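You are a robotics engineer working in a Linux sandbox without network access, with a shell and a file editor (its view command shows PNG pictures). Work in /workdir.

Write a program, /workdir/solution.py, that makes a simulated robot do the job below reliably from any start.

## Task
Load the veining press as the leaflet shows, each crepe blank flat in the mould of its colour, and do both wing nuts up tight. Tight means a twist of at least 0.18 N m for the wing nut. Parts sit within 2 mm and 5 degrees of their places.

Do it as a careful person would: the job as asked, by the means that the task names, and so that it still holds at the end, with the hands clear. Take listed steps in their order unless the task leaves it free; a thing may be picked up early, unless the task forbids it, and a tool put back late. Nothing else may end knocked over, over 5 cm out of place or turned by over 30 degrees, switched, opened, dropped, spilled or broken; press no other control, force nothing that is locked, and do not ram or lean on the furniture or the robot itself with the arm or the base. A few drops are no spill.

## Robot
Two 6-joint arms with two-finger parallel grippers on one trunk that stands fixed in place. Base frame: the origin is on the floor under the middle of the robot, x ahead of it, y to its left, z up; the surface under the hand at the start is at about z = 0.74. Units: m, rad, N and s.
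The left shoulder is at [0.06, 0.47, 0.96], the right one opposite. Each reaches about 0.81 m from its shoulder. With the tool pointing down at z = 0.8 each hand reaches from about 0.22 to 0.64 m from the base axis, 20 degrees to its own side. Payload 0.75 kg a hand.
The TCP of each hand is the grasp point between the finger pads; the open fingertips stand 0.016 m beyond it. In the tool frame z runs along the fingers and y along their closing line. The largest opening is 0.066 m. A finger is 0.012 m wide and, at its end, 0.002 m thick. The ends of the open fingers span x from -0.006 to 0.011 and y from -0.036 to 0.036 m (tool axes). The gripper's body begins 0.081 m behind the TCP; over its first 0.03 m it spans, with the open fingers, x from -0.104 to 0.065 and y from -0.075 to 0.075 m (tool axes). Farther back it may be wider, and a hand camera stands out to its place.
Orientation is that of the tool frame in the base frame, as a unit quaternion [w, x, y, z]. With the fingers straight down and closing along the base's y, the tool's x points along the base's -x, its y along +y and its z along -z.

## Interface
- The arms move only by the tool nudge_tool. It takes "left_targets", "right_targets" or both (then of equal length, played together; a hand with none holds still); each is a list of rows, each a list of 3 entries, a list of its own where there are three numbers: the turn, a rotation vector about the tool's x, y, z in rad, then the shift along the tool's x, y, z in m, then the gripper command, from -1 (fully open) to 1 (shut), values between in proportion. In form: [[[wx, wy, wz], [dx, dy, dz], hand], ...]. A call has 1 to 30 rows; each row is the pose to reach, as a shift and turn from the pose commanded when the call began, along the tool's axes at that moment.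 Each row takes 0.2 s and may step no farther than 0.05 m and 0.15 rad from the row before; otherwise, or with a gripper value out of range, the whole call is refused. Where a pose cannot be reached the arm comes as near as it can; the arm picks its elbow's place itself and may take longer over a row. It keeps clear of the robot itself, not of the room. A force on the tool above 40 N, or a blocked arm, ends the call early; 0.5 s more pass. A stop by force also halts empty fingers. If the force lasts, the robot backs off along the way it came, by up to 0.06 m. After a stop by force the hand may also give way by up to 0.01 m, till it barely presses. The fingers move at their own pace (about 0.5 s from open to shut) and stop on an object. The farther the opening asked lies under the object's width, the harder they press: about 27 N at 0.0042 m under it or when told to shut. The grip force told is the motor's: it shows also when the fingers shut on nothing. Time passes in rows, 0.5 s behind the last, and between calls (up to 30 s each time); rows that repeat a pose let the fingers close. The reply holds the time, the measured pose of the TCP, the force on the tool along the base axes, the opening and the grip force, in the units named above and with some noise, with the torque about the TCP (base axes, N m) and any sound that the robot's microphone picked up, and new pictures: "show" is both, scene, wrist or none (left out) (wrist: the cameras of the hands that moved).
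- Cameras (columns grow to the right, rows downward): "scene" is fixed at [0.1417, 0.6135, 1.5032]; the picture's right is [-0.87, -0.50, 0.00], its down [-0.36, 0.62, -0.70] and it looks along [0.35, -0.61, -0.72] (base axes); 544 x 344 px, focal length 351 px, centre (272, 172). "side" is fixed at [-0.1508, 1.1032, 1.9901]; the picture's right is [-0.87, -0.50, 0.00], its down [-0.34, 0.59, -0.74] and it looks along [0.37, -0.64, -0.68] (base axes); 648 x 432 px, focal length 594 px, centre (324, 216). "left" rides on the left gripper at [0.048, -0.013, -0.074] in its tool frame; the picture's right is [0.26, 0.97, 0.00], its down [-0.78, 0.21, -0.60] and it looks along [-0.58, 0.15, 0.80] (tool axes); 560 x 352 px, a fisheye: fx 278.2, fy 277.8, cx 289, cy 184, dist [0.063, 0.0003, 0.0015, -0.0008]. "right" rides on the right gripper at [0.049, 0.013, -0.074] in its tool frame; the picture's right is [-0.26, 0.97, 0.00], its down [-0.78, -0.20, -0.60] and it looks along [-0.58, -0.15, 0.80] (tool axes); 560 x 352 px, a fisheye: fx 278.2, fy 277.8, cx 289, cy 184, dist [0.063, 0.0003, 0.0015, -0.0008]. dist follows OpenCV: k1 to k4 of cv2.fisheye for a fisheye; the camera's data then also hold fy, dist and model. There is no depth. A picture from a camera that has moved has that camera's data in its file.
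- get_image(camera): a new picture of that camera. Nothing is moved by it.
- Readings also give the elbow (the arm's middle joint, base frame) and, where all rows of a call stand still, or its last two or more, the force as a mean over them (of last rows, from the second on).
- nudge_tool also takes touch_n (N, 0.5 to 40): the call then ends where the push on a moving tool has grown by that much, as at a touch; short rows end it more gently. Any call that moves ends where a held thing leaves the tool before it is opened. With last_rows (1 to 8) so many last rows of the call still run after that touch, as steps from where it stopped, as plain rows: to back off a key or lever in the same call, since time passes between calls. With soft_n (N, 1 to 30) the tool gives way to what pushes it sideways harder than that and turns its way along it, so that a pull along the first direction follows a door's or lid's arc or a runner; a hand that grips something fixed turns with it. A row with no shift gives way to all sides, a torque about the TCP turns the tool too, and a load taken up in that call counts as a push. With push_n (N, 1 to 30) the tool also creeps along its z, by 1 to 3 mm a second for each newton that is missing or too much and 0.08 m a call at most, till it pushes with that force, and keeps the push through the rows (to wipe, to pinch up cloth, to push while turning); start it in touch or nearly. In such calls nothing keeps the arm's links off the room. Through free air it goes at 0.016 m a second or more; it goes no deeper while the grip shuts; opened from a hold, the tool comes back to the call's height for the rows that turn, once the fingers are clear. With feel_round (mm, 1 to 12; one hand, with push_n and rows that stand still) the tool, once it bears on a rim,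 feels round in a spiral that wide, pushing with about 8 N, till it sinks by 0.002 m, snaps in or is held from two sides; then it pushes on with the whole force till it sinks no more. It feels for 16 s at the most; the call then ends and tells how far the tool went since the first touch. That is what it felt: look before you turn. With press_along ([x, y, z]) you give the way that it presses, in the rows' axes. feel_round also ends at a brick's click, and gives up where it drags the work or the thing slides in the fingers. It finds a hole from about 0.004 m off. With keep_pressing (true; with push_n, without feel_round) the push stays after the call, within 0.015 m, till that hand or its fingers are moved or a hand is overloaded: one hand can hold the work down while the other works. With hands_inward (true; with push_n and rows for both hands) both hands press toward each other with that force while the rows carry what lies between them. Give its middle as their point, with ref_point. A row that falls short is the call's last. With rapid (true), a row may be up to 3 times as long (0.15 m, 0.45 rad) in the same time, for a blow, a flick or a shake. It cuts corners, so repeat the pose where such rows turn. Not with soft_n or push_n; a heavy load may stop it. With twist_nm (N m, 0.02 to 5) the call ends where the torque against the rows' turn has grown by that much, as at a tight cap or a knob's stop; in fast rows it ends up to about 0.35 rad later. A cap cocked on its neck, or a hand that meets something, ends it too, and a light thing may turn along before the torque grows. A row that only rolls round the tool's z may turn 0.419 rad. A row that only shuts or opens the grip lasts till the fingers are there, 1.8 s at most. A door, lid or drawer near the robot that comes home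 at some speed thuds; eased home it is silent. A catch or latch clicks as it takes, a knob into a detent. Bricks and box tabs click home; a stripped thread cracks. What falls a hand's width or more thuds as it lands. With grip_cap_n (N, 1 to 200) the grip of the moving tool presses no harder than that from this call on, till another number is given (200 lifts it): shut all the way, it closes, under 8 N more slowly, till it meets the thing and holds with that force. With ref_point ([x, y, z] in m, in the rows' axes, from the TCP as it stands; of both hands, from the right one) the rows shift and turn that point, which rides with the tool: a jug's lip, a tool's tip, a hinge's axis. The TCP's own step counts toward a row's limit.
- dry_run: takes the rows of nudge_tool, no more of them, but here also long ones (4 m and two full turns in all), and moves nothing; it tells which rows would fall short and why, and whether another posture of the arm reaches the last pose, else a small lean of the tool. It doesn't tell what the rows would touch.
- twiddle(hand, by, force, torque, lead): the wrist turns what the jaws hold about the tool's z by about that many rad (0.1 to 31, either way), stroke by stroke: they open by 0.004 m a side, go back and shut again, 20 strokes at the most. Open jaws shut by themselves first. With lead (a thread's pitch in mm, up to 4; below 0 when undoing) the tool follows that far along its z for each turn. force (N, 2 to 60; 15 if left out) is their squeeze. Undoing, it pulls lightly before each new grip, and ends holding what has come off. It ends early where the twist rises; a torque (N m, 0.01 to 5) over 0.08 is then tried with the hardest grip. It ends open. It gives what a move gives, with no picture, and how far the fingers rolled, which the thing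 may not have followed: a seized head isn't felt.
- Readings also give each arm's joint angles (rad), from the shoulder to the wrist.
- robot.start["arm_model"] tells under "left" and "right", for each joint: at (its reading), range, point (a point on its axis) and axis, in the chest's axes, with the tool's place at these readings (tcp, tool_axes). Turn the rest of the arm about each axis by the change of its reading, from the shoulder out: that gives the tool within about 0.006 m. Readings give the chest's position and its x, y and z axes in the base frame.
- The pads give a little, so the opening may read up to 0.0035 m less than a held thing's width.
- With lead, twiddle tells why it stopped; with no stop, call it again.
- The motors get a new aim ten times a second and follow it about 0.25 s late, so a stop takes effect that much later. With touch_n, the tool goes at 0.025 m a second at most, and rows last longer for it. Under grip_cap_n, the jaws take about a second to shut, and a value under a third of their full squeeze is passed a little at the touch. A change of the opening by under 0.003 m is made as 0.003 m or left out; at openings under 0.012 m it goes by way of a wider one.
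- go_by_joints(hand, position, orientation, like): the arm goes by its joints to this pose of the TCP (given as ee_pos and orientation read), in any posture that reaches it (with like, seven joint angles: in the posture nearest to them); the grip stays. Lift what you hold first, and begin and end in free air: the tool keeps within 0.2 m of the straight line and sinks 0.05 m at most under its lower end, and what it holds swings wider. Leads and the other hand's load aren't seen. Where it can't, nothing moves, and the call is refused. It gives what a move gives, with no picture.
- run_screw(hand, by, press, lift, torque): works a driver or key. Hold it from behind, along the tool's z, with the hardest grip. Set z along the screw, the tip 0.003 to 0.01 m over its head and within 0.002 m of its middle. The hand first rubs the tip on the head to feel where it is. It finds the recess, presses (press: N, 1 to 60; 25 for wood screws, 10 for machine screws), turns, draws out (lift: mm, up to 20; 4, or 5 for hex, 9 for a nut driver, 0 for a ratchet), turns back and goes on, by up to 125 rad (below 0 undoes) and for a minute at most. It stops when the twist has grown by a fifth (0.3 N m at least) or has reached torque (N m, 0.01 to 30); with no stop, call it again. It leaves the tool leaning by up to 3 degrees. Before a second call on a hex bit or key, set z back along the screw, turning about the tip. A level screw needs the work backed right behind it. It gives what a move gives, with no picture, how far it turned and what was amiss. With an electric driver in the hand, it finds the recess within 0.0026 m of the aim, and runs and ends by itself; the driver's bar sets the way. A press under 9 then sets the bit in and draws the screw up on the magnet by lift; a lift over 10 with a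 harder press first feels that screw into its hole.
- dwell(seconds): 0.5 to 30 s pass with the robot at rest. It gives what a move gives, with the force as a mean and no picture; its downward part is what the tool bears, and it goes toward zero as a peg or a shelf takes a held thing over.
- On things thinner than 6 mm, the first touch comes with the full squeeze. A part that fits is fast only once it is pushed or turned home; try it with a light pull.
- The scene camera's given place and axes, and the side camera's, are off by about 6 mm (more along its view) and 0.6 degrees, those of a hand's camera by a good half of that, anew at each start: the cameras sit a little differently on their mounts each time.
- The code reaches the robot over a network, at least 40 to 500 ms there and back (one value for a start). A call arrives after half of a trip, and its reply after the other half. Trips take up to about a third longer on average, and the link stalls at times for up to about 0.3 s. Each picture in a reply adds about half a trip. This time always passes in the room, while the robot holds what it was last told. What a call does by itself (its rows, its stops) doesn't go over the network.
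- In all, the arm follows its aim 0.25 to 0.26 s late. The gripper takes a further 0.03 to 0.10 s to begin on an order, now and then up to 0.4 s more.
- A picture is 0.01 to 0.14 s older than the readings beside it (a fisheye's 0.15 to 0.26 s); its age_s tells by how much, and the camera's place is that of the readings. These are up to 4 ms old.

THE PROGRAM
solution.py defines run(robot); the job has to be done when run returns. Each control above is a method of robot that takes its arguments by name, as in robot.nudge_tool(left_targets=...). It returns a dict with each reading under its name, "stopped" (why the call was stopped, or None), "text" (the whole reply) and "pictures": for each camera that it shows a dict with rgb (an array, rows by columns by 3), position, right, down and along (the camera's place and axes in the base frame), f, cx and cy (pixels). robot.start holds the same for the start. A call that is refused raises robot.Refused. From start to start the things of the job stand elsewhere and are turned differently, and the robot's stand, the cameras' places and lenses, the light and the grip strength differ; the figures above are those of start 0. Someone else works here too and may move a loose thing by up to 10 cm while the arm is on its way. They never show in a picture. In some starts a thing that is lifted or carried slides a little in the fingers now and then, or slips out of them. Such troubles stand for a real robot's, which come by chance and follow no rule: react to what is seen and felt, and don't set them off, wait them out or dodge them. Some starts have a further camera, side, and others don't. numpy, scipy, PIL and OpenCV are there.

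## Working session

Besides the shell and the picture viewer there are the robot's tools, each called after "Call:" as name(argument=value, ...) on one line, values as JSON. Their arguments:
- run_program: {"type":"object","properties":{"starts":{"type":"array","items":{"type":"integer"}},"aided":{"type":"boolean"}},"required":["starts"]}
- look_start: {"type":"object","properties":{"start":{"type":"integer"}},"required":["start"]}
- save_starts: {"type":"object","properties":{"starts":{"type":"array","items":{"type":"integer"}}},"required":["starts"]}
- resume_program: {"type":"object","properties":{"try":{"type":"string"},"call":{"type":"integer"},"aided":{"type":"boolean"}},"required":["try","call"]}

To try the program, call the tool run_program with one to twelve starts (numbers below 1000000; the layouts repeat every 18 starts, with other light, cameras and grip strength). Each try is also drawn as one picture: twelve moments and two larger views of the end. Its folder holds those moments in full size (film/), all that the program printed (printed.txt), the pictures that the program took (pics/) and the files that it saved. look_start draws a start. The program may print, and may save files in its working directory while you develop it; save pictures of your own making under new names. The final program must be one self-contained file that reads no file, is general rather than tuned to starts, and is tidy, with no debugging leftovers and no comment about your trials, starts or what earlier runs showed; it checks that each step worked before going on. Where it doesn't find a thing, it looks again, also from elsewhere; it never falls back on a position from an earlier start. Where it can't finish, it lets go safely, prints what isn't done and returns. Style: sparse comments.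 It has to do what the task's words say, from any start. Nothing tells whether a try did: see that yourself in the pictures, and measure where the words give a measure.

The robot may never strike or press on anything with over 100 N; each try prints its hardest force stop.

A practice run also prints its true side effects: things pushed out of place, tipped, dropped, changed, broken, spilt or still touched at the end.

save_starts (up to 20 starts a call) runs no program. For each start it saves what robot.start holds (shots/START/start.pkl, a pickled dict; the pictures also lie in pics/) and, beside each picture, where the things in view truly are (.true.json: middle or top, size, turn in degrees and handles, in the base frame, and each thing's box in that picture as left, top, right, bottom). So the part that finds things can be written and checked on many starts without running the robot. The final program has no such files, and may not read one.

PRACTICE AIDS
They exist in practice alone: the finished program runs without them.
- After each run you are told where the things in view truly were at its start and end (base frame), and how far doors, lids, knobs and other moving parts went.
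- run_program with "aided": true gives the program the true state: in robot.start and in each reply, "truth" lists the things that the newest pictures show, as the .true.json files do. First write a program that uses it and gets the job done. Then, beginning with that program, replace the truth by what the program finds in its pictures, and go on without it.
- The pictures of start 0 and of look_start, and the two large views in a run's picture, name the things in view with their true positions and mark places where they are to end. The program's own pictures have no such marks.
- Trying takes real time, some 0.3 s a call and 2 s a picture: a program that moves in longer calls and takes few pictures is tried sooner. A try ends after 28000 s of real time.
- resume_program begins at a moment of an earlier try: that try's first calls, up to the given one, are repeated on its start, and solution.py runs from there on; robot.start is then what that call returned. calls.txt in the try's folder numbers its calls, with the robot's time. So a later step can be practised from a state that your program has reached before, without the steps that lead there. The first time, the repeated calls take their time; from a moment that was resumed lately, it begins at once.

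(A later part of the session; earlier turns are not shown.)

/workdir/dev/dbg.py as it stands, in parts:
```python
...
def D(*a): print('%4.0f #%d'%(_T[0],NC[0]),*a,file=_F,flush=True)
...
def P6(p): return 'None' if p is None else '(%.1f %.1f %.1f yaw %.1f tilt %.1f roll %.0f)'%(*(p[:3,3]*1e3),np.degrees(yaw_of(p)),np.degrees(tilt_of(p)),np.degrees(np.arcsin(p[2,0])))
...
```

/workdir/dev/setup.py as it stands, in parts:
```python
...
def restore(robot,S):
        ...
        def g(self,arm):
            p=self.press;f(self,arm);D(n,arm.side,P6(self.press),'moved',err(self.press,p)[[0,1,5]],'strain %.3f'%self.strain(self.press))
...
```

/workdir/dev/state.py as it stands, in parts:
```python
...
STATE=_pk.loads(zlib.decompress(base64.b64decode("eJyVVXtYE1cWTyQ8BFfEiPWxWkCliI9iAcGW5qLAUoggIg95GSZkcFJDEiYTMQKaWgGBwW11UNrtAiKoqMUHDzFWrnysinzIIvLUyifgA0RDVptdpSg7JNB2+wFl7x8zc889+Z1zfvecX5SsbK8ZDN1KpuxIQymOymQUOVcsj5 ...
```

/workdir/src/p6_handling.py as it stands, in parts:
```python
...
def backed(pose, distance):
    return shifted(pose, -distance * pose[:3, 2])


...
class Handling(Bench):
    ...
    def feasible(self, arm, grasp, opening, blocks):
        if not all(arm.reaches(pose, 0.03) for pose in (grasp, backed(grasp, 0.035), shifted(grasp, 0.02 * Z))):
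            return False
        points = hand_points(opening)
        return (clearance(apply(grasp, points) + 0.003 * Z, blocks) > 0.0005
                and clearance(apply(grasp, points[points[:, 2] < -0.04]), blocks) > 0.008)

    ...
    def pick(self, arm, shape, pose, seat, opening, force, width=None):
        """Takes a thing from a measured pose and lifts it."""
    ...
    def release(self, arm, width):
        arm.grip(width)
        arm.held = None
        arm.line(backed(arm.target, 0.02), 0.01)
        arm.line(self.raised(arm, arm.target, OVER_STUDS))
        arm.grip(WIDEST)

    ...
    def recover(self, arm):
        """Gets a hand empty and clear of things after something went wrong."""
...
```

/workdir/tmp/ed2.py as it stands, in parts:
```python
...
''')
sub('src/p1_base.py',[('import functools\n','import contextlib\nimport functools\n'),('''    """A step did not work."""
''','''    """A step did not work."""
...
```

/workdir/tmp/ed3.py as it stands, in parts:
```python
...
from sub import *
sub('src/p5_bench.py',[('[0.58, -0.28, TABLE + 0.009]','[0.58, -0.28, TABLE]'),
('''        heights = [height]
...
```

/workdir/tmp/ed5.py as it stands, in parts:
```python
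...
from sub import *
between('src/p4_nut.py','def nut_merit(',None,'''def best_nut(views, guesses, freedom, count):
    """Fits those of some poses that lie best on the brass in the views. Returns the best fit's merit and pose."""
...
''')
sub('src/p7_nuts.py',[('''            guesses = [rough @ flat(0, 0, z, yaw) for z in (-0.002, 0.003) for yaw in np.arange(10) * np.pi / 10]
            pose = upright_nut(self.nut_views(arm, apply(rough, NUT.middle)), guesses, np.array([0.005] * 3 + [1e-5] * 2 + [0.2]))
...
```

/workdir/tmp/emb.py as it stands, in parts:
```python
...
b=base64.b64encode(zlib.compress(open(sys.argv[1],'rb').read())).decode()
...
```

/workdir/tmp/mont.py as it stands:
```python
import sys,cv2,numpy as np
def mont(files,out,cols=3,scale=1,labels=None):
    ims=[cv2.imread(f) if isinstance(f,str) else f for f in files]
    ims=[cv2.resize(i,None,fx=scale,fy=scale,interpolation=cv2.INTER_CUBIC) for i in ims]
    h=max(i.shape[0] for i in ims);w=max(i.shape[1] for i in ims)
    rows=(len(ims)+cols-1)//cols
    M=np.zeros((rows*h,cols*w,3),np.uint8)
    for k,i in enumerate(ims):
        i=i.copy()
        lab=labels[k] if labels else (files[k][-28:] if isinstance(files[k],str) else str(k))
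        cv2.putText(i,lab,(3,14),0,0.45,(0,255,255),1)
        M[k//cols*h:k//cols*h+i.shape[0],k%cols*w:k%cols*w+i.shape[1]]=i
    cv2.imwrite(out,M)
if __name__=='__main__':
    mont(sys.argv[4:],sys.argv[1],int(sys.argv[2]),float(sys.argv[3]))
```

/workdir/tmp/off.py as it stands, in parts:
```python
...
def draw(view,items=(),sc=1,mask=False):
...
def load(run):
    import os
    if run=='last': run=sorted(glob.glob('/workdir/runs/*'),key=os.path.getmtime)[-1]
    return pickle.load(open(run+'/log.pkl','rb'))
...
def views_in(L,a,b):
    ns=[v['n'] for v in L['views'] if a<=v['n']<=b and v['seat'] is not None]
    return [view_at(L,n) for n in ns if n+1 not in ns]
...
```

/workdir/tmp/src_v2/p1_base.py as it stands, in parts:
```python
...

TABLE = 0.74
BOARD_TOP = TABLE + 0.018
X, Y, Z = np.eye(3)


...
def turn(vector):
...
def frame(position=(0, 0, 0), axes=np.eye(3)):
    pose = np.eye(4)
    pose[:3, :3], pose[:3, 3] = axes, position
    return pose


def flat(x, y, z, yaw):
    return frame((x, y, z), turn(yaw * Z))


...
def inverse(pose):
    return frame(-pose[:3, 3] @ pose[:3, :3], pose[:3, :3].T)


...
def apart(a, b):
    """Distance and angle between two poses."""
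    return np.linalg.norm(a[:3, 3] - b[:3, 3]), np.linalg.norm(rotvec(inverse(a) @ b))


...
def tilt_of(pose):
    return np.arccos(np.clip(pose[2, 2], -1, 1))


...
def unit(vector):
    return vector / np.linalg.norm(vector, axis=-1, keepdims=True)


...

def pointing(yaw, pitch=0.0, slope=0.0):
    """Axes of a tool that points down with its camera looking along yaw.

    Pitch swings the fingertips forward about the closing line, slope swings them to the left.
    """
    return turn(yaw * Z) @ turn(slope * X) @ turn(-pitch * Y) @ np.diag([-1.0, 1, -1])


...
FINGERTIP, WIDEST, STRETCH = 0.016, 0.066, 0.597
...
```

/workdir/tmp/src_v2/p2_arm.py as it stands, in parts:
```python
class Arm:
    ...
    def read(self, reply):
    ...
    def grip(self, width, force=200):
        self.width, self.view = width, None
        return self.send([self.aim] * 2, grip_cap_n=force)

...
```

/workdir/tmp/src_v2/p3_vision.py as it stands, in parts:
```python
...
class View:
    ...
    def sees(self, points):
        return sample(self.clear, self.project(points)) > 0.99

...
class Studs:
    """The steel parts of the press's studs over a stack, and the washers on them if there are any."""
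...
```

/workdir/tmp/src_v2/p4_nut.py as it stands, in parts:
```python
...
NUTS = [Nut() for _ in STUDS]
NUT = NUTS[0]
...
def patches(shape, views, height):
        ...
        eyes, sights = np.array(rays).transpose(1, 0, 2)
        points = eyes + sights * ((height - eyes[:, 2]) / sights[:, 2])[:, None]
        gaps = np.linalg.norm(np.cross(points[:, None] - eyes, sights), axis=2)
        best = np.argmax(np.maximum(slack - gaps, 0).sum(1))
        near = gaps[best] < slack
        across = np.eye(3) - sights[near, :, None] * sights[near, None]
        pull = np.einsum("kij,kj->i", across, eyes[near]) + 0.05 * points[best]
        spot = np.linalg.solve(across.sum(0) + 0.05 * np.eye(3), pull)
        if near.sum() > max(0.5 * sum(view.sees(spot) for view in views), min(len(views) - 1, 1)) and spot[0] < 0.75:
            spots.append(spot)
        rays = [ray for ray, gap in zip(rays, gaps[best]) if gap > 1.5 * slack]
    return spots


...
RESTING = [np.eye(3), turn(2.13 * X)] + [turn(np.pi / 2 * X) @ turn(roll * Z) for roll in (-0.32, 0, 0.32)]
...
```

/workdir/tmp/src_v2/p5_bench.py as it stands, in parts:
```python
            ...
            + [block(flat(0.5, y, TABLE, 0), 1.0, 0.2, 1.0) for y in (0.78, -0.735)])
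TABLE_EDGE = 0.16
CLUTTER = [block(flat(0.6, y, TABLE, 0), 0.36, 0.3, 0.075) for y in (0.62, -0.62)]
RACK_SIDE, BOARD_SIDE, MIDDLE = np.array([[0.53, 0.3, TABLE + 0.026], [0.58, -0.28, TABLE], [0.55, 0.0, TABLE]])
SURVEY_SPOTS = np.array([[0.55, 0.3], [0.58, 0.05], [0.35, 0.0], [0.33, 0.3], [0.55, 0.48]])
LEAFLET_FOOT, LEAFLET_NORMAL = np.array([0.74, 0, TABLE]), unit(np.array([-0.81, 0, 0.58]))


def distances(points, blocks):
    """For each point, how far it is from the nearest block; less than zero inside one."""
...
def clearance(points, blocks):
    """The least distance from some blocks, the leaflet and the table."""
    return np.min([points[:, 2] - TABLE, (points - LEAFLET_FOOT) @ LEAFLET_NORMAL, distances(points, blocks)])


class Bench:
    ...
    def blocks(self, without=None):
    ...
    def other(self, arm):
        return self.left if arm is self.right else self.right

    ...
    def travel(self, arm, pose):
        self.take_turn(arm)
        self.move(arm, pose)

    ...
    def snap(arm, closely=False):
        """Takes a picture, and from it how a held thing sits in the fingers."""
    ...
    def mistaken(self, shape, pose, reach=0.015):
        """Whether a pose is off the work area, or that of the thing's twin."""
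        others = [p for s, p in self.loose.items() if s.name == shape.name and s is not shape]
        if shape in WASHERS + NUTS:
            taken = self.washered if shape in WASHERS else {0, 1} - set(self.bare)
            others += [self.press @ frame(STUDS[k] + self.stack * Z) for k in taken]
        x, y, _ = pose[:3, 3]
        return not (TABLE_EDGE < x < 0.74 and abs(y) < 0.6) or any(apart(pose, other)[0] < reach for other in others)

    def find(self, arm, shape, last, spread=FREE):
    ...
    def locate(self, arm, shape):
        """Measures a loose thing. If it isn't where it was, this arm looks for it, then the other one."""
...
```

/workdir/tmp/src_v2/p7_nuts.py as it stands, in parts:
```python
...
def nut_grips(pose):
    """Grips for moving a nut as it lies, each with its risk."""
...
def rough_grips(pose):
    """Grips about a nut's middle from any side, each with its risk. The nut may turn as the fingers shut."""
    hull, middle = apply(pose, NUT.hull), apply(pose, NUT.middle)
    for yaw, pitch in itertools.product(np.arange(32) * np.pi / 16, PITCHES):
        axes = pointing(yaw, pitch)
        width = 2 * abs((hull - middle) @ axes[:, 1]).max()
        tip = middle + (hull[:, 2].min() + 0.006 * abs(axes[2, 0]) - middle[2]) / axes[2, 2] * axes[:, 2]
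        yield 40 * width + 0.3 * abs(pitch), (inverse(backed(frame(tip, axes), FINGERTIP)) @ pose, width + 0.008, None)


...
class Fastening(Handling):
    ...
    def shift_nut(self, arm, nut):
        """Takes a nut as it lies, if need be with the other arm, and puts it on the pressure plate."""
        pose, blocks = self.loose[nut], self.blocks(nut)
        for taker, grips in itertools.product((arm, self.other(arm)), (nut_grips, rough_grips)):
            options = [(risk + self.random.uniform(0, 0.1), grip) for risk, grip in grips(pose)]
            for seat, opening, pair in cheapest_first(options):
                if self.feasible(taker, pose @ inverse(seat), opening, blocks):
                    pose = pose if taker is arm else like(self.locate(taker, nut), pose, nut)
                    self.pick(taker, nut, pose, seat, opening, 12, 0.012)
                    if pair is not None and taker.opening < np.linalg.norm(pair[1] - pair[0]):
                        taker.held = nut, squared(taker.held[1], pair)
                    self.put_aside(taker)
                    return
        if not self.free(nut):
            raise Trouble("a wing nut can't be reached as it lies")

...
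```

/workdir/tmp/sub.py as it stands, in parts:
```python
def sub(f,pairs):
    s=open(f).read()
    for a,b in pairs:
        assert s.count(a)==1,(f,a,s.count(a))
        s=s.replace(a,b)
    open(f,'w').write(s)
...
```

View /workdir/tmp/a.png

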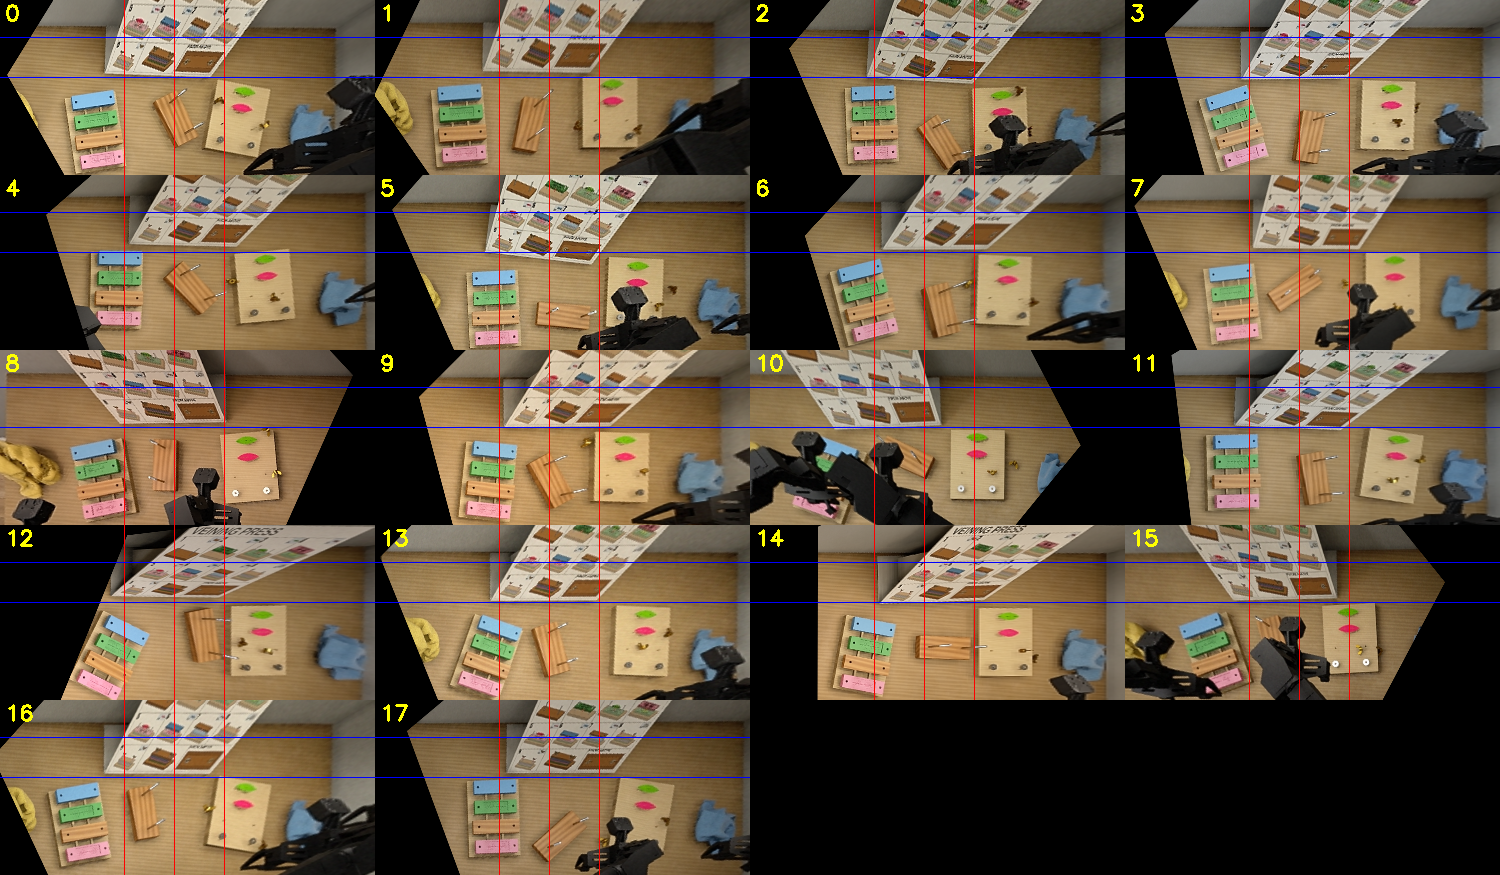

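```bash
cd /workdir && ls -d runs/*_start8 runs/*_start26; for r in runs/072_start26; do grep -E "wing nut|drag right|board|!!" $r/dbg.txt | cut -c1-200 | head -40; done; for s in 42 43 46 47; do echo "--- $s"; grep -B6 -A3 "!!" runs/082_start$s/dbg.txt | cut -c1-200; done
```

```text
runs/059_start8
runs/060_start8
runs/072_start26
 293 #119 measure right wing nut -> None
 321 #128 measure right wing nut -> (551.8 -409.8 766.1 yaw -67.0 tilt 90.0 roll -0)
 321 #128 find right wing nut -> (551.8 -409.8 766.1 yaw -67.0 tilt 90.0 roll -0)
 346 #138 measure right wing nut -> (713.9 -387.8 765.7 yaw -141.2 tilt 89.9 roll 2)
 346 #138 find right wing nut -> (713.9 -387.8 765.7 yaw -141.2 tilt 89.9 roll 2)
 513 #201 measure right blank board -> (571.0 -308.8 740.0 yaw -85.7 tilt 0.0 roll 0)
 534 #210 drag right -> (-43.8 -16.1 -2.2 yaw 0.3 tilt 0.2 roll 0)
 544 #215 measure right blank board -> (530.6 -323.3 740.0 yaw -89.8 tilt 0.0 roll -0)
 554 #219 measure right blank board -> (530.5 -322.9 740.0 yaw -89.7 tilt 0.0 roll -0)
 554 #219 == bring_board OK
1003 #459 !! TROUBLE the petal blank is not under the fingers
1452 #715 measure right wing nut -> None
1474 #725 measure right wing nut -> (561.8 -452.9 752.8 yaw -36.2 tilt 122.0 roll -0)
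1474 #725 find right wing nut -> (561.8 -452.9 752.8 yaw -36.2 tilt 122.0 roll -0)
1474 #725 pick right wing nut at (561.8 -452.9 752.8 yaw -36.2 tilt 122.0 roll -0) toolz [ 0.31  0.43 -0.85] tooly [0.5  0.68 0.53] seat [ 0.  6. 16.]
1493 #735 !! TROUBLE the wing nut is not in the fingers as it was
1514 #746 measure right wing nut -> (559.3 -442.4 748.4 yaw -33.4 tilt 90.0 roll 19)
1514 #746 pick right wing nut at (559.3 -442.4 748.4 yaw -33.4 tilt 90.0 roll 19) toolz [ 0.25 -0.16 -0.96] tooly [-0.55 -0.83  0.  ] seat [ 0.1 -6.  16. ]
1539 #759    held wing nut m 0.91 moved [ 2.98  1.07  1.36  0.22  2.22 -0.94]
1579 #778 measure right wing nut -> (316.8 5.0 817.8 yaw 0.5 tilt 0.0 roll -0)
1579 #778 pick right wing nut at (316.8 5.0 817.8 yaw 0.5 tilt 0.0 roll 0) toolz [ 0.  0. -1.] tooly [-0.01  1.    0.  ] seat [ 0.  0. 19.]
1620 #798    held wing nut m 0.60 moved [-0.09 -0.04  0.    0.   -0.   -0.69]
1924 #974 measure right wing nut -> (726.9 -389.7 739.0 yaw 128.4 tilt 0.0 roll 0)
1924 #974 pick right wing nut at (726.9 -389.7 739.0 yaw 128.4 tilt 0.0 roll 0) toolz [ 0.4  -0.06 -0.91] tooly [0.75 0.59 0.3 ] seat [ 3.11 -2.07 20.6 ]
1957 #992    held wing nut m 0.64 moved [ 0.33 -0.   -0.    0.   -0.   -4.42]
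1994 #1012 measure right wing nut -> (318.0 6.3 818.2 yaw 106.4 tilt 0.0 roll -0)
1994 #1012 pick right wing nut at (318.0 6.3 818.2 yaw 106.4 tilt 0.0 roll 0) toolz [ 0.  0. -1.] tooly [-0.96 -0.28  0.  ] seat [ 0.  0. 19.]
2011 #1021    held wing nut m 0.73 moved [0.58 0.88 0.   0.   0.   0.02]
2020 #1025    held wing nut m 0.72 moved [-0.85 -0.04  1.3  -1.15 -0.86 12.94]
2052 #1037    held wing nut m 0.62 moved [-1.3  -0.74  2.56  1.41  4.7  -2.55]
2071 #1052    held wing nut m 0.46 moved [0.12 0.17 0.   0.   0.   0.57]
2452 #1274 measure right blank board -> (530.4 -323.0 740.0 yaw -89.7 tilt 0.0 roll 0)
2469 #1283 drag right -> (39.3 17.8 1.7 yaw 0.0 tilt 0.3 roll 0)
2479 #1289 measure right blank board -> (566.8 -308.4 740.0 yaw -87.3 tilt 0.0 roll 0)
2479 #1289 == return_board OK
--- 42
 880 #406    held petal mould m 0.94 moved [-1.39  0.04 -0.09 -0.08  0.72 -0.32]
 885 #408    held petal mould m 0.97 moved [ 0.91 -0.    0.17 -0.08 -0.43  0.11]
 901 #414 measure left leaf mould -> (312.1 -12.8 762.0 yaw 172.0 tilt 0.0 roll -0)
 901 #414 locate_top left (312.1 -12.8 740.0 yaw 172.0 tilt 0.0 roll -0) moved [ 0.05 -0.36 -0.01] strain -0.001
 905 #416    held petal mould m 0.95 moved [ 0.21  0.22  2.65 -0.31  3.03 -0.26]
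 912 #419    held petal mould m 0.98 moved [ 1.6  -0.16 -0.1   0.17 -0.53  0.22]
 912 #419 !! TROUBLE the studs were not found
 929 #427 put_aside left -> None
 930 #428 recover left -> None
 937 #433 measure left petal mould -> (338.1 430.6 740.1 yaw 0.3 tilt 0.3 roll -0)
--
1456 #731 put_aside right -> None
1475 #740 measure right wing nut -> (310.6 -17.7 817.7 yaw 169.3 tilt 0.0 roll 0)
1475 #740 pick right wing nut at (310.6 -17.7 817.7 yaw 169.3 tilt 0.0 roll 0) toolz [ 0.  0. -1.] tooly [0.19 0.98 0.  ] seat [ 0.  0. 19.]
1491 #748    picked open 14.9 vs plan [ 0.36  0.17  0.58 -0.06  0.03 -0.41]
1499 #752 locate_press right (311.8 -14.2 740.0 yaw 171.9 tilt 0.0 roll -0) moved [ 0.29 -0.89 -0.12] strain -0.002
1507 #754    held wing nut m 0.69 moved [ 0.56  0.46  1.13 -1.94  8.61 35.24]
1507 #754 !! TROUBLE the right arm does not reach
1520 #760    held wing nut m 0.74 moved [-1.18 -0.54 -0.45  4.54 -9.32 33.76]
1526 #763 measure right pressure plate -> (311.5 -14.8 804.0 yaw 171.9 tilt 0.0 roll -0)
1526 #763 locate_top right (311.5 -14.8 740.0 yaw 171.9 tilt 0.0 roll -0) moved [-0.37 -0.67  0.01] strain -0.003
--- 43
 669 #284    picked open 29.6 vs plan [ 1.23  0.3  -3.24 -0.35 -2.71  0.53]
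 675 #286    held leaf blank m 0.84 moved [ 0.31 -0.06  2.75 -0.31  0.3  -0.17]
 679 #288 measure right leaf mould -> (305.1 -7.2 762.0 yaw 148.5 tilt 0.0 roll 0)
 679 #288 locate_top right (305.1 -7.2 740.0 yaw 148.5 tilt 0.0 roll 0) moved [0.6  3.36 0.  ] strain -0.018
 719 #313 in_mould (305.1 -7.6 771.7 yaw 148.5 tilt 0.0 roll 0) [ 0.6  -0.99  0.56  0.09 -0.18 -0.12] play [ 0.09 -0.32 -0.  ]
 763 #347 slide_blank right leaf blank TROUBLE the leaf blank is not under the fingers
 763 #347 !! TROUBLE the leaf blank is not under the fingers
 768 #351 recover right -> None
 778 #357 measure right leaf blank -> (305.9 -8.0 773.0 yaw 148.4 tilt 1.1 roll 1)
 796 #364 in_mould (305.0 -8.4 771.9 yaw 148.3 tilt 0.0 roll 0) [ 0.12 -1.03  0.73  1.52  0.74  0.33] play [ 0.41  0.2  -0.  ]
--
1569 #858 pick right wing nut at (452.2 -353.8 766.0 yaw 64.4 tilt 89.9 roll -18) toolz [-0.13 -0.27 -0.96] tooly [-0.9   0.43 -0.  ] seat [ 0.04  6.   16.  ]
1587 #869    held wing nut m 0.87 moved [ 3.44 -0.51 -0.    0.   -0.    0.66]
1587 #869    picked open 10.8 vs plan [ 2.52 -0.25 -0.11 -0.33 -0.51  0.56]
1589 #870   STOP right stopped in row 4 (right hand): the held thing left the tool; the commanded pose is now the measured one
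1590 #871 measure right pressure plate TROUBLE the right arm was stopped on its way
1590 #871 put_aside right TROUBLE the right arm was stopped on its way
1590 #871 !! TROUBLE the right arm was stopped on its way
1595 #875 recover right -> None
1609 #884 measure right wing nut -> None
1632 #893 measure right wing nut -> (452.9 -332.6 766.5 yaw 64.0 tilt 90.0 roll -19)
1632 #893 find right wing nut -> (452.9 -332.6 766.5 yaw 64.0 tilt 90.0 roll -19)
1632 #893 pick right wing nut at (452.9 -332.6 766.5 yaw 64.0 tilt 90.0 roll -19) toolz [-0.13 -0.27 -0.96] tooly [ 0.9  -0.44 -0.  ] seat [-0.11 -6.   16.  ]
1650 #903   STOP right stopped in row 5 (right hand): the held thing left the tool; the commanded pose is now the measured one
1652 #905 !! TROUBLE the wing nut is not in the fingers as it was
1658 #909 recover right -> None
1675 #917 measure right wing nut -> (443.7 -330.4 766.1 yaw 50.1 tilt 89.9 roll 18)
1675 #917 pick right wing nut at (443.7 -330.4 766.1 yaw 50.1 tilt 89.9 roll 18) toolz [ 0.19  0.23 -0.96] tooly [ 0.77 -0.64  0.  ] seat [ 0.03 -6.   16.  ]
--
2157 #1189    picked open 14.9 vs plan [-0.4  -0.15 -0.62  0.18  0.14  0.41]
2170 #1193    held wing nut m 0.62 moved [-0.46 -0.76  2.8   1.16 10.96 -3.07]
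2170 #1193 locate_press right (300.7 -14.7 740.0 yaw 153.2 tilt 0.0 roll 0) moved [ 0.83 -0.13  0.  ] strain -0.019
2179 #1195    held wing nut m 0.56 moved [ 0.08  0.11  0.   -0.   -0.   -0.69]
2195 #1208    hover miss 0.77
2198 #1210    held wing nut m 0.55 moved [ 0.08  0.    0.    0.   -0.   -0.17]
2198 #1210 !! TROUBLE a wing nut has tipped in the fingers
2209 #1214    held wing nut m 0.58 moved [-0.08  0.07  0.    0.   -0.   -0.61]
2216 #1217    held wing nut m 0.59 moved [ 0.18 -0.05  0.    0.   -0.    0.31]
2216 #1217 measure right pressure plate -> (299.8 -14.9 804.0 yaw 152.8 tilt 0.0 roll -0)
--- 46
1446 #624 == put_washer_1 OK
1465 #631 measure right wing nut -> (476.9 -304.6 758.0 yaw 107.8 tilt 0.0 roll 0)
1465 #631 pick right wing nut at (476.9 -304.6 758.0 yaw 107.8 tilt 0.0 roll 0) toolz [ 0.  0. -1.] tooly [-0.95 -0.31  0.  ] seat [ 0.  0. 19.]
1483 #641    picked open 15.0 vs plan [-0.49 -0.07  1.01 -0.35  0.04 -1.2 ]
1489 #643    held wing nut m 0.65 moved [-0.04 -1.31  3.7   3.53 20.   -2.18]
1495 #645 locate_press right (312.6 -28.0 740.0 yaw 21.0 tilt 0.0 roll -0) moved [ 0.15 -0.13 -0.07] strain 0.012
1504 #648 !! TROUBLE the right arm does not reach
1523 #654 measure right pressure plate -> (313.2 -28.7 804.0 yaw 21.2 tilt 0.0 roll 0)
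1523 #654 locate_top right (313.2 -28.7 740.0 yaw 21.2 tilt 0.0 roll 0) moved [ 0.58 -0.68  0.23] strain 0.012
1523 #654 setting_down nut (313.2 -28.7 818.0 yaw 111.2 tilt 0.0 roll -0) toolz [-0.16  0.31 -0.94] q [ 0.92  0.57  1.53  0.37  0.9  -1.21]
--- 47
1060 #566 pick right petal blank at (577.1 -352.4 766.6 yaw -104.2 tilt 1.9 roll -2) toolz [ 0.02  0.03 -1.  ] tooly [ 0.97 -0.25  0.01] seat [ 0.   0.  12.5]
1078 #577    picked open 29.7 vs plan [ 0.27  0.25 -0.13  0.53 -1.97 -0.27]
1091 #582 measure right petal mould -> (308.4 -26.2 776.0 yaw 2.3 tilt 0.0 roll -0)
1091 #582 locate_top right (308.4 -26.2 740.0 yaw 2.3 tilt 0.0 roll -0) moved [-0.01 -3.38  0.29] strain -0.004
1126 #603 in_mould (309.2 -25.7 786.0 yaw 2.4 tilt 0.0 roll 0) [-0.77 -1.1   0.5   0.41 -0.45 -0.07] play [ 0.29  0.31 -0.  ]
1148 #618 slide_blank right petal blank TROUBLE the petal blank is not under the fingers
1148 #618 !! TROUBLE the petal blank is not under the fingers
1154 #622 recover right -> None
1163 #628 measure right petal blank -> (309.4 -25.4 786.7 yaw 2.3 tilt 0.6 roll 1)
1177 #634 in_mould (309.0 -25.5 786.0 yaw 2.4 tilt 0.0 roll 0) [ 0.6  -0.2   0.49 -0.07 -0.78 -0.36] play [ 0.17  0.15 -0.  ]
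```

```bash
cd /workdir && python3 - <<'E'
exec(open('tmp/sub.py').read())
sub('src/p4_nut.py',[('''        if near.sum() > max(0.5 * sum(view.sees(spot) for view in views), min(len(views) - 1, 1)) and spot[0] < 0.75:
''','''        if near.sum() > max(0.5 * sum(view.sees(spot) for view in views), min(len(views) - 1, 1)) and on_table(spot):
''')])
sub('src/p1_base.py',[('''TABLE = 0.74
''','''TABLE, TABLE_EDGE = 0.74, 0.16
'''),('''X, Y, Z = np.eye(3)
''','''LEAFLET_END, LEAFLET_NORMAL = np.array([0.74, -0.25, TABLE]), np.array([-0.81, 0, 0.58])
X, Y, Z = np.eye(3)
'''),('''def pointing(''','''def on_table(point):
    """Whether a point lies over the part of the table where things can be, and not in the leaflet's pictures."""
    return TABLE_EDGE < point[0] < (0.84 if point[1] < LEAFLET_END[1] else LEAFLET_END[0]) and abs(point[1]) < 0.6


def pointing(''')])
sub('src/p5_bench.py',[('TABLE_EDGE = 0.16\n',''),('''LEAFLET_FOOT, LEAFLET_NORMAL = np.array([0.74, 0, TABLE]), unit(np.array([-0.81, 0, 0.58]))
''',''),('''    return np.min([points[:, 2] - TABLE, (points - LEAFLET_FOOT) @ LEAFLET_NORMAL, distances(points, blocks)])
''','''    leaflet = np.maximum((points - LEAFLET_END) @ LEAFLET_NORMAL, LEAFLET_END[1] - points[:, 1])
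    return np.min([points[:, 2] - TABLE, leaflet, distances(points, blocks)])
'''),('''        x, y, _ = pose[:3, 3]
        return not (TABLE_EDGE < x < 0.74 and abs(y) < 0.6) or any(apart(pose, other)[0] < reach for other in others)
''','''        return not on_table(pose[:3, 3]) or any(apart(pose, other)[0] < reach for other in others)
''')])
E
awk 'length>120' src/*; python3 tmp/emb.py runs/082_start44/put_nut_0.pkl; cat > dev/e48.py <<'E'

@guarded
def run(robot):
    J=restore(robot,STATE)
    a=J.right;nut=NUTS[1]
    for k in range(14):
        try:
            pose=J.locate(a,nut);blocks=J.blocks(nut);best={}
            for grips in (nut_grips,rough_grips):
                for risk,(seat,opening,pair) in sorted(grips(pose),key=lambda o:o[0]):
                    if J.feasible(a,pose@inverse(seat),opening,blocks): best[grips.__name__]=risk,seat,opening,pair;break
            D('>>',P6(pose),'dist %.3f'%np.linalg.norm((pose[:3,3]-a.shoulder)[:2]),{n:round(b[0],2) for n,b in best.items()})
            if not best: break
            use='nut_grips' if 'nut_grips' in best and (best['nut_grips'][0]<1.0 or 'rough_grips' not in best) else 'rough_grips'
            risk,seat,opening,pair=best[use]
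            J.pick(a,nut,pose,seat,opening,12,0.012)
            D('>> OK',use,'open %.1f'%(a.opening*1e3))
            goal=frame((0.715,-0.39+0.03*np.sin(2.4*k),0.785),pointing(0.12+0.3*np.cos(3*k),0.55))
            J.travel(a,goal);J.snap(a)
            D('>> carried open %.1f'%(a.opening*1e3))
            J.loose[nut]=flat(0.725,goal[1,3],TABLE,0);J.release(a,a.opening+0.015)
        except Trouble as e:
            D('>> FAIL',e)
            if a.held is not None: a.grip(WIDEST)
            J.recover(a)
E
./build.sh dev/dbg.py dev/setup.py dev/state.py dev/e48.py
```

```text
(no output)
```

Call:
resume_program(try="082_start44", call=954)

```text
start 44: the program ran to its end; ended at 2471 s after 402 calls; force stops 0; side effects: none; picture: runs/083_start44/film.png
truly, at the start (base frame, m): veining press base middle [0.581, 0.029, 0.788], turned 179.0 degrees; leaf mould middle [0.557, 0.275, 0.773], turned -78.0 degrees; wired leaf blank middle [0.676, -0.292, 0.767], turned -84.0 degrees; petal mould middle [0.408, 0.244, 0.773], turned -78.0 degrees; wired petal blank middle [0.612, -0.298, 0.767], turned -84.0 degrees; cover mould middle [0.631, 0.291, 0.773], turned -78.0 degrees; pressure plate middle [0.482, 0.26, 0.773], turned -78.0 degrees; thick washer middle [0.472, -0.251, 0.767], turned -84.0 degrees; thick washer middle [0.483, -0.371, 0.767], turned -84.0 degrees; wing nut middle [0.714, -0.369, 0.766], turned -135.0 degrees; wing nut middle [0.55, -0.407, 0.766], turned -66.0 degrees; blank board middle [0.577, -0.301, 0.755], turned -84.0 degrees; blue linen napkin middle [0.527, -0.61, 0.76], its own corners [[0.514, -0.612, 0.741], [0.455, -0.666, 0.741], [0.544, -0.642, 0.787], [0.643, -0.587, 0.741]], 16% lying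 open; mould board middle [0.519, 0.267, 0.753], turned -78.0 degrees
truly, at the end (base frame, m): veining press base middle [0.303, -0.016, 0.788], turned 158.0 degrees; leaf mould middle [0.303, -0.016, 0.769], turned 158.0 degrees; wired leaf blank middle [0.303, -0.016, 0.773], turned 157.0 degrees; petal mould middle [0.303, -0.016, 0.783], turned 158.0 degrees; wired petal blank middle [0.303, -0.017, 0.787], turned 158.0 degrees; cover mould middle [0.304, -0.016, 0.797], turned 158.0 degrees; pressure plate middle [0.304, -0.017, 0.811], turned 158.0 degrees; thick washer middle [0.243, 0.008, 0.819], turned 72.0 degrees; thick washer middle [0.365, -0.041, 0.819], turned 115.0 degrees; wing nut middle [0.714, -0.385, 0.748], turned 24.0 degrees; wing nut middle [0.242, 0.009, 0.831], turned -108.0 degrees; blank board middle [0.537, -0.315, 0.755], turned -89.0 degrees; blue linen napkin middle [0.527, -0.61, 0.76], its own corners [[0.514, -0.612, 0.741], [0.455, -0.666, 0.741], [0.544, -0.642, 0.787], [0.643, -0.587, 0.741]], 16% lying open; mould board middle [0.519, 0.267, 0.753], turned -78.0 degrees; yellow t-shirt middle [0.568, 0.568, 0.775], its own corners (two of the hem, then the upper outer ends) [[0.628, 0.593, 0.741], [0.578, 0.546, 0.741], [0.464, 0.58, 0.742], [0.544, 0.608, 0.741]], the middle of its top edge [0.553, 0.589, 0.817], 17% lying open; veining press leaflet middle [0.848, 0.011, 0.873], turned -89.0 degrees
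```

```bash
cd /workdir && cut -c1-190 runs/083_start44/dbg.txt | grep -v "measure right"
```

```text
1813 #9 >> (733.6 -388.0 739.5 yaw -65.1 tilt 0.0 roll 0) dist 0.679 {'nut_grips': np.float64(1.71), 'rough_grips': np.float64(1.3)}
1813 #9 pick right wing nut at (733.6 -388.0 739.5 yaw -65.1 tilt 0.0 roll 0) toolz [ 0.52 -0.22 -0.83] tooly [ 0.38  0.92 -0.  ] seat [ 5.08 -0.   16.63]
1838 #26    held wing nut m 0.68 moved [-1.84  0.65  4.14 -0.85  0.77  1.69]
1838 #26    picked open 14.4 vs plan [-0.56 -1.02  5.65 -0.92  0.75  1.33]
1838 #26 >> OK rough_grips open 14.4
1844 #28    held wing nut m 0.69 moved [ -1.23  -0.83   1.46  -4.5   -5.08 -17.62]
1844 #28 >> carried open 14.4
1863 #39 >> (716.5 -388.2 740.7 yaw 0.7 tilt 0.0 roll -0) dist 0.662 {'nut_grips': np.float64(0.59), 'rough_grips': np.float64(0.76)}
1863 #39 pick right wing nut at (716.5 -388.2 740.7 yaw 0.7 tilt 0.0 roll -0) toolz [ 0.39  0.   -0.92] tooly [-0.01  1.   -0.  ] seat [ 4.16  0.   18.45]
1882 #50    held wing nut m 0.69 moved [ 0.76  1.17 -0.    0.   -0.   -1.28]
1882 #50    picked open 15.4 vs plan [-1.93 -0.08 -0.46 -0.4  -0.23 -1.19]
1882 #50 >> OK nut_grips open 15.4
1885 #52 >> carried open 15.4
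1905 #65 >> (724.6 -369.6 739.8 yaw 168.8 tilt 0.0 roll 0) dist 0.672 {'nut_grips': np.float64(0.73), 'rough_grips': np.float64(0.79)}
1905 #65 pick right wing nut at (724.6 -369.6 739.8 yaw 168.8 tilt 0.0 roll 0) toolz [ 0.47 -0.09 -0.88] tooly [0.19 0.98 0.  ] seat [ 5.04 -0.   18.14]
1926 #80    picked open 15.4 vs plan [ 0.5  -0.    0.81  1.2   0.74  1.12]
1926 #80 >> OK nut_grips open 15.4
1931 #83    held wing nut m 0.80 moved [-3.76 -1.    6.38  2.93 -2.56  4.86]
1931 #83 >> carried open 15.4
1952 #95 >> (720.0 -416.5 740.0 yaw 18.4 tilt 0.0 roll 0) dist 0.662 {'nut_grips': np.float64(0.59), 'rough_grips': np.float64(0.76)}
1952 #95 pick right wing nut at (720.0 -416.5 740.0 yaw 18.4 tilt 0.0 roll 0) toolz [ 0.37  0.12 -0.92] tooly [-0.32  0.95  0.  ] seat [ 4.16 -0.   18.45]
1973 #108    picked open 15.4 vs plan [-0.22 -0.08  0.85  0.23  0.33 -0.88]
1973 #108 >> OK nut_grips open 15.4
1976 #110 >> carried open 15.4
1996 #122 >> (724.2 -366.9 740.9 yaw 169.6 tilt 0.0 roll 0) dist 0.672 {'nut_grips': np.float64(0.73), 'rough_grips': np.float64(0.79)}
1996 #122 pick right wing nut at (724.2 -366.9 740.9 yaw 169.6 tilt 0.0 roll 0) toolz [ 0.47 -0.09 -0.88] tooly [0.18 0.98 0.  ] seat [ 5.04  0.   18.14]
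2014 #133    picked open 15.4 vs plan [ 2.06  0.29 -0.45  0.08  0.19  0.05]
2014 #133 >> OK nut_grips open 15.4
2017 #135 >> carried open 15.4
2038 #149 >> (721.1 -393.2 740.2 yaw 20.0 tilt 0.0 roll -0) dist 0.666 {'nut_grips': np.float64(0.59), 'rough_grips': np.float64(0.76)}
2038 #149 pick right wing nut at (721.1 -393.2 740.2 yaw 20.0 tilt 0.0 roll -0) toolz [ 0.37  0.13 -0.92] tooly [-0.34  0.94 -0.  ] seat [ 4.16  0.   18.45]
2058 #163    held wing nut m 0.74 moved [ 0.2   1.68 -0.   -0.   -0.   -1.2 ]
2058 #163    picked open 15.4 vs plan [-0.97 -0.12 -1.12 -0.3  -0.3  -1.26]
2058 #163 >> OK nut_grips open 15.4
2063 #166 >> carried open 15.4
2084 #178 >> (725.6 -406.1 740.4 yaw 174.2 tilt 0.0 roll 0) dist 0.669 {'nut_grips': np.float64(0.59), 'rough_grips': np.float64(0.76)}
2084 #178 pick right wing nut at (725.6 -406.1 740.4 yaw 174.2 tilt 0.0 roll 0) toolz [ 0.39 -0.04 -0.92] tooly [ 0.1   0.99 -0.  ] seat [ 4.16  0.   18.45]
2102 #188    held: LOST
2102 #188    picked open 14.4 vs plan [ 4.35 -0.82  3.21  0.05  0.62  0.17]
2102 #188 >> OK nut_grips open 14.4
2106 #190    held: LOST
2106 #190 >> carried open 14.2
2128 #203 >> (739.4 -365.4 753.0 yaw 94.7 tilt 122.0 roll -0) dist 0.687 {'rough_grips': np.float64(1.76)}
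2128 #203 pick right wing nut at (739.4 -365.4 753.0 yaw 94.7 tilt 122.0 roll -0) toolz [ 0.56  0.   -0.83] tooly [ 0.  1. -0.] seat [ 3.58 -0.63  2.62]
2153 #219    held wing nut m 0.60 moved [ 2.61  2.56  0.09  0.08 -8.01 19.84]
2153 #219    picked open 14.4 vs plan [ 5.49  1.64  0.74  0.12 -7.55 19.95]
2153 #219 >> OK rough_grips open 14.4
2157 #221    held wing nut m 0.47 moved [-0.08 -0.02  0.    0.   -0.    0.25]
2157 #221 >> carried open 14.4
2180 #233 >> (711.6 -415.7 739.2 yaw -107.6 tilt 0.0 roll 0) dist 0.654 {'nut_grips': np.float64(1.03), 'rough_grips': np.float64(0.85)}
2180 #233 pick right wing nut at (711.6 -415.7 739.2 yaw -107.6 tilt 0.0 roll 0) toolz [ 0.36  0.54 -0.76] tooly [-0.83  0.56  0.  ] seat [ 5.8  -0.   16.17]
2203 #251    held wing nut m 0.56 moved [-0.08 -2.58  0.    0.    0.   -0.07]
2203 #251    picked open 14.4 vs plan [ 1.8   0.69  0.98 -0.45  0.23  0.24]
2203 #251 >> OK rough_grips open 14.4
2209 #254 >> carried open 14.4
2256 #278 find right wing nut -> (703.8 -367.5 747.9 yaw -104.0 tilt 90.0 roll 19)
2256 #278 >> (703.8 -367.5 747.9 yaw -104.0 tilt 90.0 roll 19) dist 0.652 {'nut_grips': np.float64(0.91), 'rough_grips': np.float64(1.6)}
2256 #278 pick right wing nut at (703.8 -367.5 747.9 yaw -104.0 tilt 90.0 roll 19) toolz [ 0.29 -0.07 -0.96] tooly [-0.93  0.23 -0.3 ] seat [ 1.18 -5.73 17.77]
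2276 #292    held wing nut m 0.76 moved [ -0.2    0.11   1.55   1.02 -10.83   1.03]
2276 #292    picked open 10.8 vs plan [  0.07  -0.07   1.59   0.88 -10.73   1.1 ]
2276 #292 >> OK nut_grips open 10.8
2281 #294    held wing nut m 0.84 moved [ 1.7   1.07 -3.01  1.92 -4.31  2.38]
2281 #294 >> carried open 10.8
2325 #316 find right wing nut -> (729.8 -382.1 747.9 yaw -169.9 tilt 90.0 roll -19)
2325 #316 >> (729.8 -382.1 747.9 yaw -169.9 tilt 90.0 roll -19) dist 0.676 {'nut_grips': np.float64(0.27), 'rough_grips': np.float64(1.14)}
2325 #316 pick right wing nut at (729.8 -382.1 747.9 yaw -169.9 tilt 90.0 roll -19) toolz [ 0.38  0.07 -0.92] tooly [-0.18  0.98  0.  ] seat [ 0.28 -6.   16.  ]
2334 #320 >> FAIL the right arm does not reach
2338 #323 recover right -> None
2355 #331 >> (728.6 -382.3 747.9 yaw -170.3 tilt 90.0 roll -17) dist 0.674 {'nut_grips': np.float64(0.3), 'rough_grips': np.float64(1.15)}
2355 #331 pick right wing nut at (728.6 -382.3 747.9 yaw -170.3 tilt 90.0 roll -17) toolz [ 0.38  0.07 -0.92] tooly [-0.17  0.99 -0.  ] seat [ 0.38 -6.   16.  ]
2376 #345    held wing nut m 0.82 moved [ -3.79   0.99   3.98  -3.45   1.26 -15.8 ]
2376 #345    picked open 12.5 vs plan [ -4.     1.01   3.65  -3.42   1.89 -15.65]
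2376 #345 >> OK nut_grips open 12.5
2378 #347 >> carried open 12.5
2397 #358 >> (732.0 -358.4 747.7 yaw -157.3 tilt 90.0 roll 18) dist 0.681 {'nut_grips': np.float64(0.98), 'rough_grips': np.float64(1.11)}
2397 #358 pick right wing nut at (732.0 -358.4 747.7 yaw -157.3 tilt 90.0 roll 18) toolz [ 0.44  0.18 -0.88] tooly [-0.39  0.92  0.  ] seat [ 1.99 -6.   16.  ]
2412 #367    held wing nut m 0.73 moved [  1.26   0.88   0.38  -0.63 -18.5   -3.96]
2412 #367    picked open 10.8 vs plan [ -0.39   0.58  -1.12  -0.75 -18.11  -4.23]
2412 #367 >> OK nut_grips open 10.8
2416 #368   STOP right stopped in row 7 (right hand): the held thing left the tool; the commanded pose is now the measured one
2417 #369 >> FAIL the right arm was stopped on its way
2422 #373 recover right -> None
2437 #381 >> (742.2 -400.6 748.2 yaw 173.2 tilt 89.9 roll 20) dist 0.686 {'nut_grips': np.float64(1.0), 'rough_grips': np.float64(1.24)}
2437 #381 pick right wing nut at (742.2 -400.6 748.2 yaw 173.2 tilt 89.9 roll 20) toolz [ 0.55 -0.11 -0.83] tooly [0.2  0.98 0.  ] seat [-0.56 -8.97 10.81]
2460 #396    held: LOST
2460 #396    picked open 15.4 vs plan [ 2.15 -1.36  0.92  1.25  0.46  0.03]
2460 #396 >> OK rough_grips open 15.4
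2464 #398    held: LOST
2464 #398 >> carried open 15.4
2471 #402 cpu 70 MB 193
```

```bash
cd /workdir && cat > tmp/a7.py <<'E'
exec(open('tmp/off.py').read())
for axes in RESTING:
    z=0.74-((NUT.hull)@axes[2]).min()
    pose=frame((0.5,-0.3,z),turn(0.4*Z)@axes)
    print('tilt %.0f'%np.degrees(tilt_of(pose)),[round(min(r for r,_ in g(pose)),2) for g in (nut_grips,rough_grips)])
E
python3 tmp/a7.py
```

```text
tilt 0 [np.float64(-0.0), np.float64(0.64)]
tilt 122 [np.float64(0.53), np.float64(0.95)]
tilt 90 [np.float64(0.17), np.float64(0.97)]
tilt 90 [np.float64(0.0), np.float64(0.97)]
tilt 90 [np.float64(0.17), np.float64(0.97)]
```

```bash
cd /workdir && python3 - <<'E'
exec(open('tmp/sub.py').read())
sub('src/p7_nuts.py',[('''        yield 40 * width + 0.3 * abs(pitch), (inverse(backed(frame(tip, axes), FINGERTIP)) @ pose, width + 0.008, None)
''','''        seat = inverse(backed(frame(tip, axes), FINGERTIP)) @ pose
        yield 0.3 + 40 * width + 0.3 * abs(pitch), (seat, width + 0.008, None)
'''),('''        for taker, grips in itertools.product((arm, self.other(arm)), (nut_grips, rough_grips)):
            options = [(risk + self.random.uniform(0, 0.1), grip) for risk, grip in grips(pose)]
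''','''        options = [(risk + self.random.uniform(0, 0.1), grip) for risk, grip in (*nut_grips(pose), *rough_grips(pose))]
        for taker in (arm, self.other(arm)):
''')])
E
awk 'length>120' src/*; grep -n -B22 "studs were not" runs/082_start42/dbg.txt | cut -c1-170; cat > tmp/a8.py <<'E'
exec(open('tmp/off.py').read())
L=load('runs/082_start42')
vs=views_in(L,385,420)
press=flat(0.3121,-0.0128,0.74,np.radians(172))
ims=[]
for v in vs:
    im=draw(v,[(Studs(0.036),press)],1);cv2.putText(im,str(v.n),(5,20),0,0.7,(0,255,255),2);ims.append(im)
ims=ims[:15]
while len(ims)%3: ims.append(0*ims[0])
cv2.imwrite('tmp/a.png',np.vstack([np.hstack(ims[i:i+3]) for i in range(0,len(ims),3)]))
E
python3 tmp/a8.py
```

```text
56- 764 #344    held petal mould m 0.97 moved [-0.86  0.11  0.41  0.46  0.03  0.1 ]
57- 764 #344    picked open 49.3 vs plan [-1.41  0.22  1.25  0.35 -0.33 -0.09]
58- 776 #347    held petal mould m 1.00 moved [ 1.68 -0.1  -0.48 -0.26 -0.4  -0.02]
59- 778 #349 locate_press left (312.2 -15.8 740.0 yaw 172.9 tilt 0.0 roll 0) moved [ 0.72 -1.18  1.48] strain -0.002
60- 788 #352    held petal mould m 0.98 moved [-2.2   0.24  0.5   0.18  0.65 -0.09]
61- 795 #359    hover miss 0.27
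62- 814 #377    hover miss 1.23
63- 822 #384    hover miss 0.17
64- 834 #390    held petal mould m 1.00 moved [ 1.   -0.13 -0.27 -0.22 -0.12 -0.02]
65- 840 #392    held petal mould m 0.99 moved [-0.87  0.05  0.2  -0.02  0.22 -0.04]
66- 852 #396    held petal mould m 1.00 moved [ 0.88 -0.13 -0.3   0.04 -0.05 -0.04]
67- 852 #396 measure left leaf mould -> (312.2 -12.3 762.0 yaw 171.9 tilt 0.0 roll -0)
68- 852 #396 locate_top left (312.2 -12.3 740.0 yaw 171.9 tilt 0.0 roll -0) moved [-0.04  3.44 -0.95] strain -0.001
69- 869 #402    held petal mould m 1.00 moved [ 0.99 -0.1  -0.34  0.21 -0.1   0.13]
70- 876 #404 measure left leaf mould -> (312.0 -12.4 762.0 yaw 172.0 tilt 0.0 roll -0)
71- 876 #404 locate_top left (312.0 -12.4 740.0 yaw 172.0 tilt 0.0 roll -0) moved [-0.15 -0.07  0.11] strain -0.001
72- 880 #406    held petal mould m 0.94 moved [-1.39  0.04 -0.09 -0.08  0.72 -0.32]
73- 885 #408    held petal mould m 0.97 moved [ 0.91 -0.    0.17 -0.08 -0.43  0.11]
74- 901 #414 measure left leaf mould -> (312.1 -12.8 762.0 yaw 172.0 tilt 0.0 roll -0)
75- 901 #414 locate_top left (312.1 -12.8 740.0 yaw 172.0 tilt 0.0 roll -0) moved [ 0.05 -0.36 -0.01] strain -0.001
76- 905 #416    held petal mould m 0.95 moved [ 0.21  0.22  2.65 -0.31  3.03 -0.26]
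77- 912 #419    held petal mould m 0.98 moved [ 1.6  -0.16 -0.1   0.17 -0.53  0.22]
78: 912 #419 !! TROUBLE the studs were not found
```

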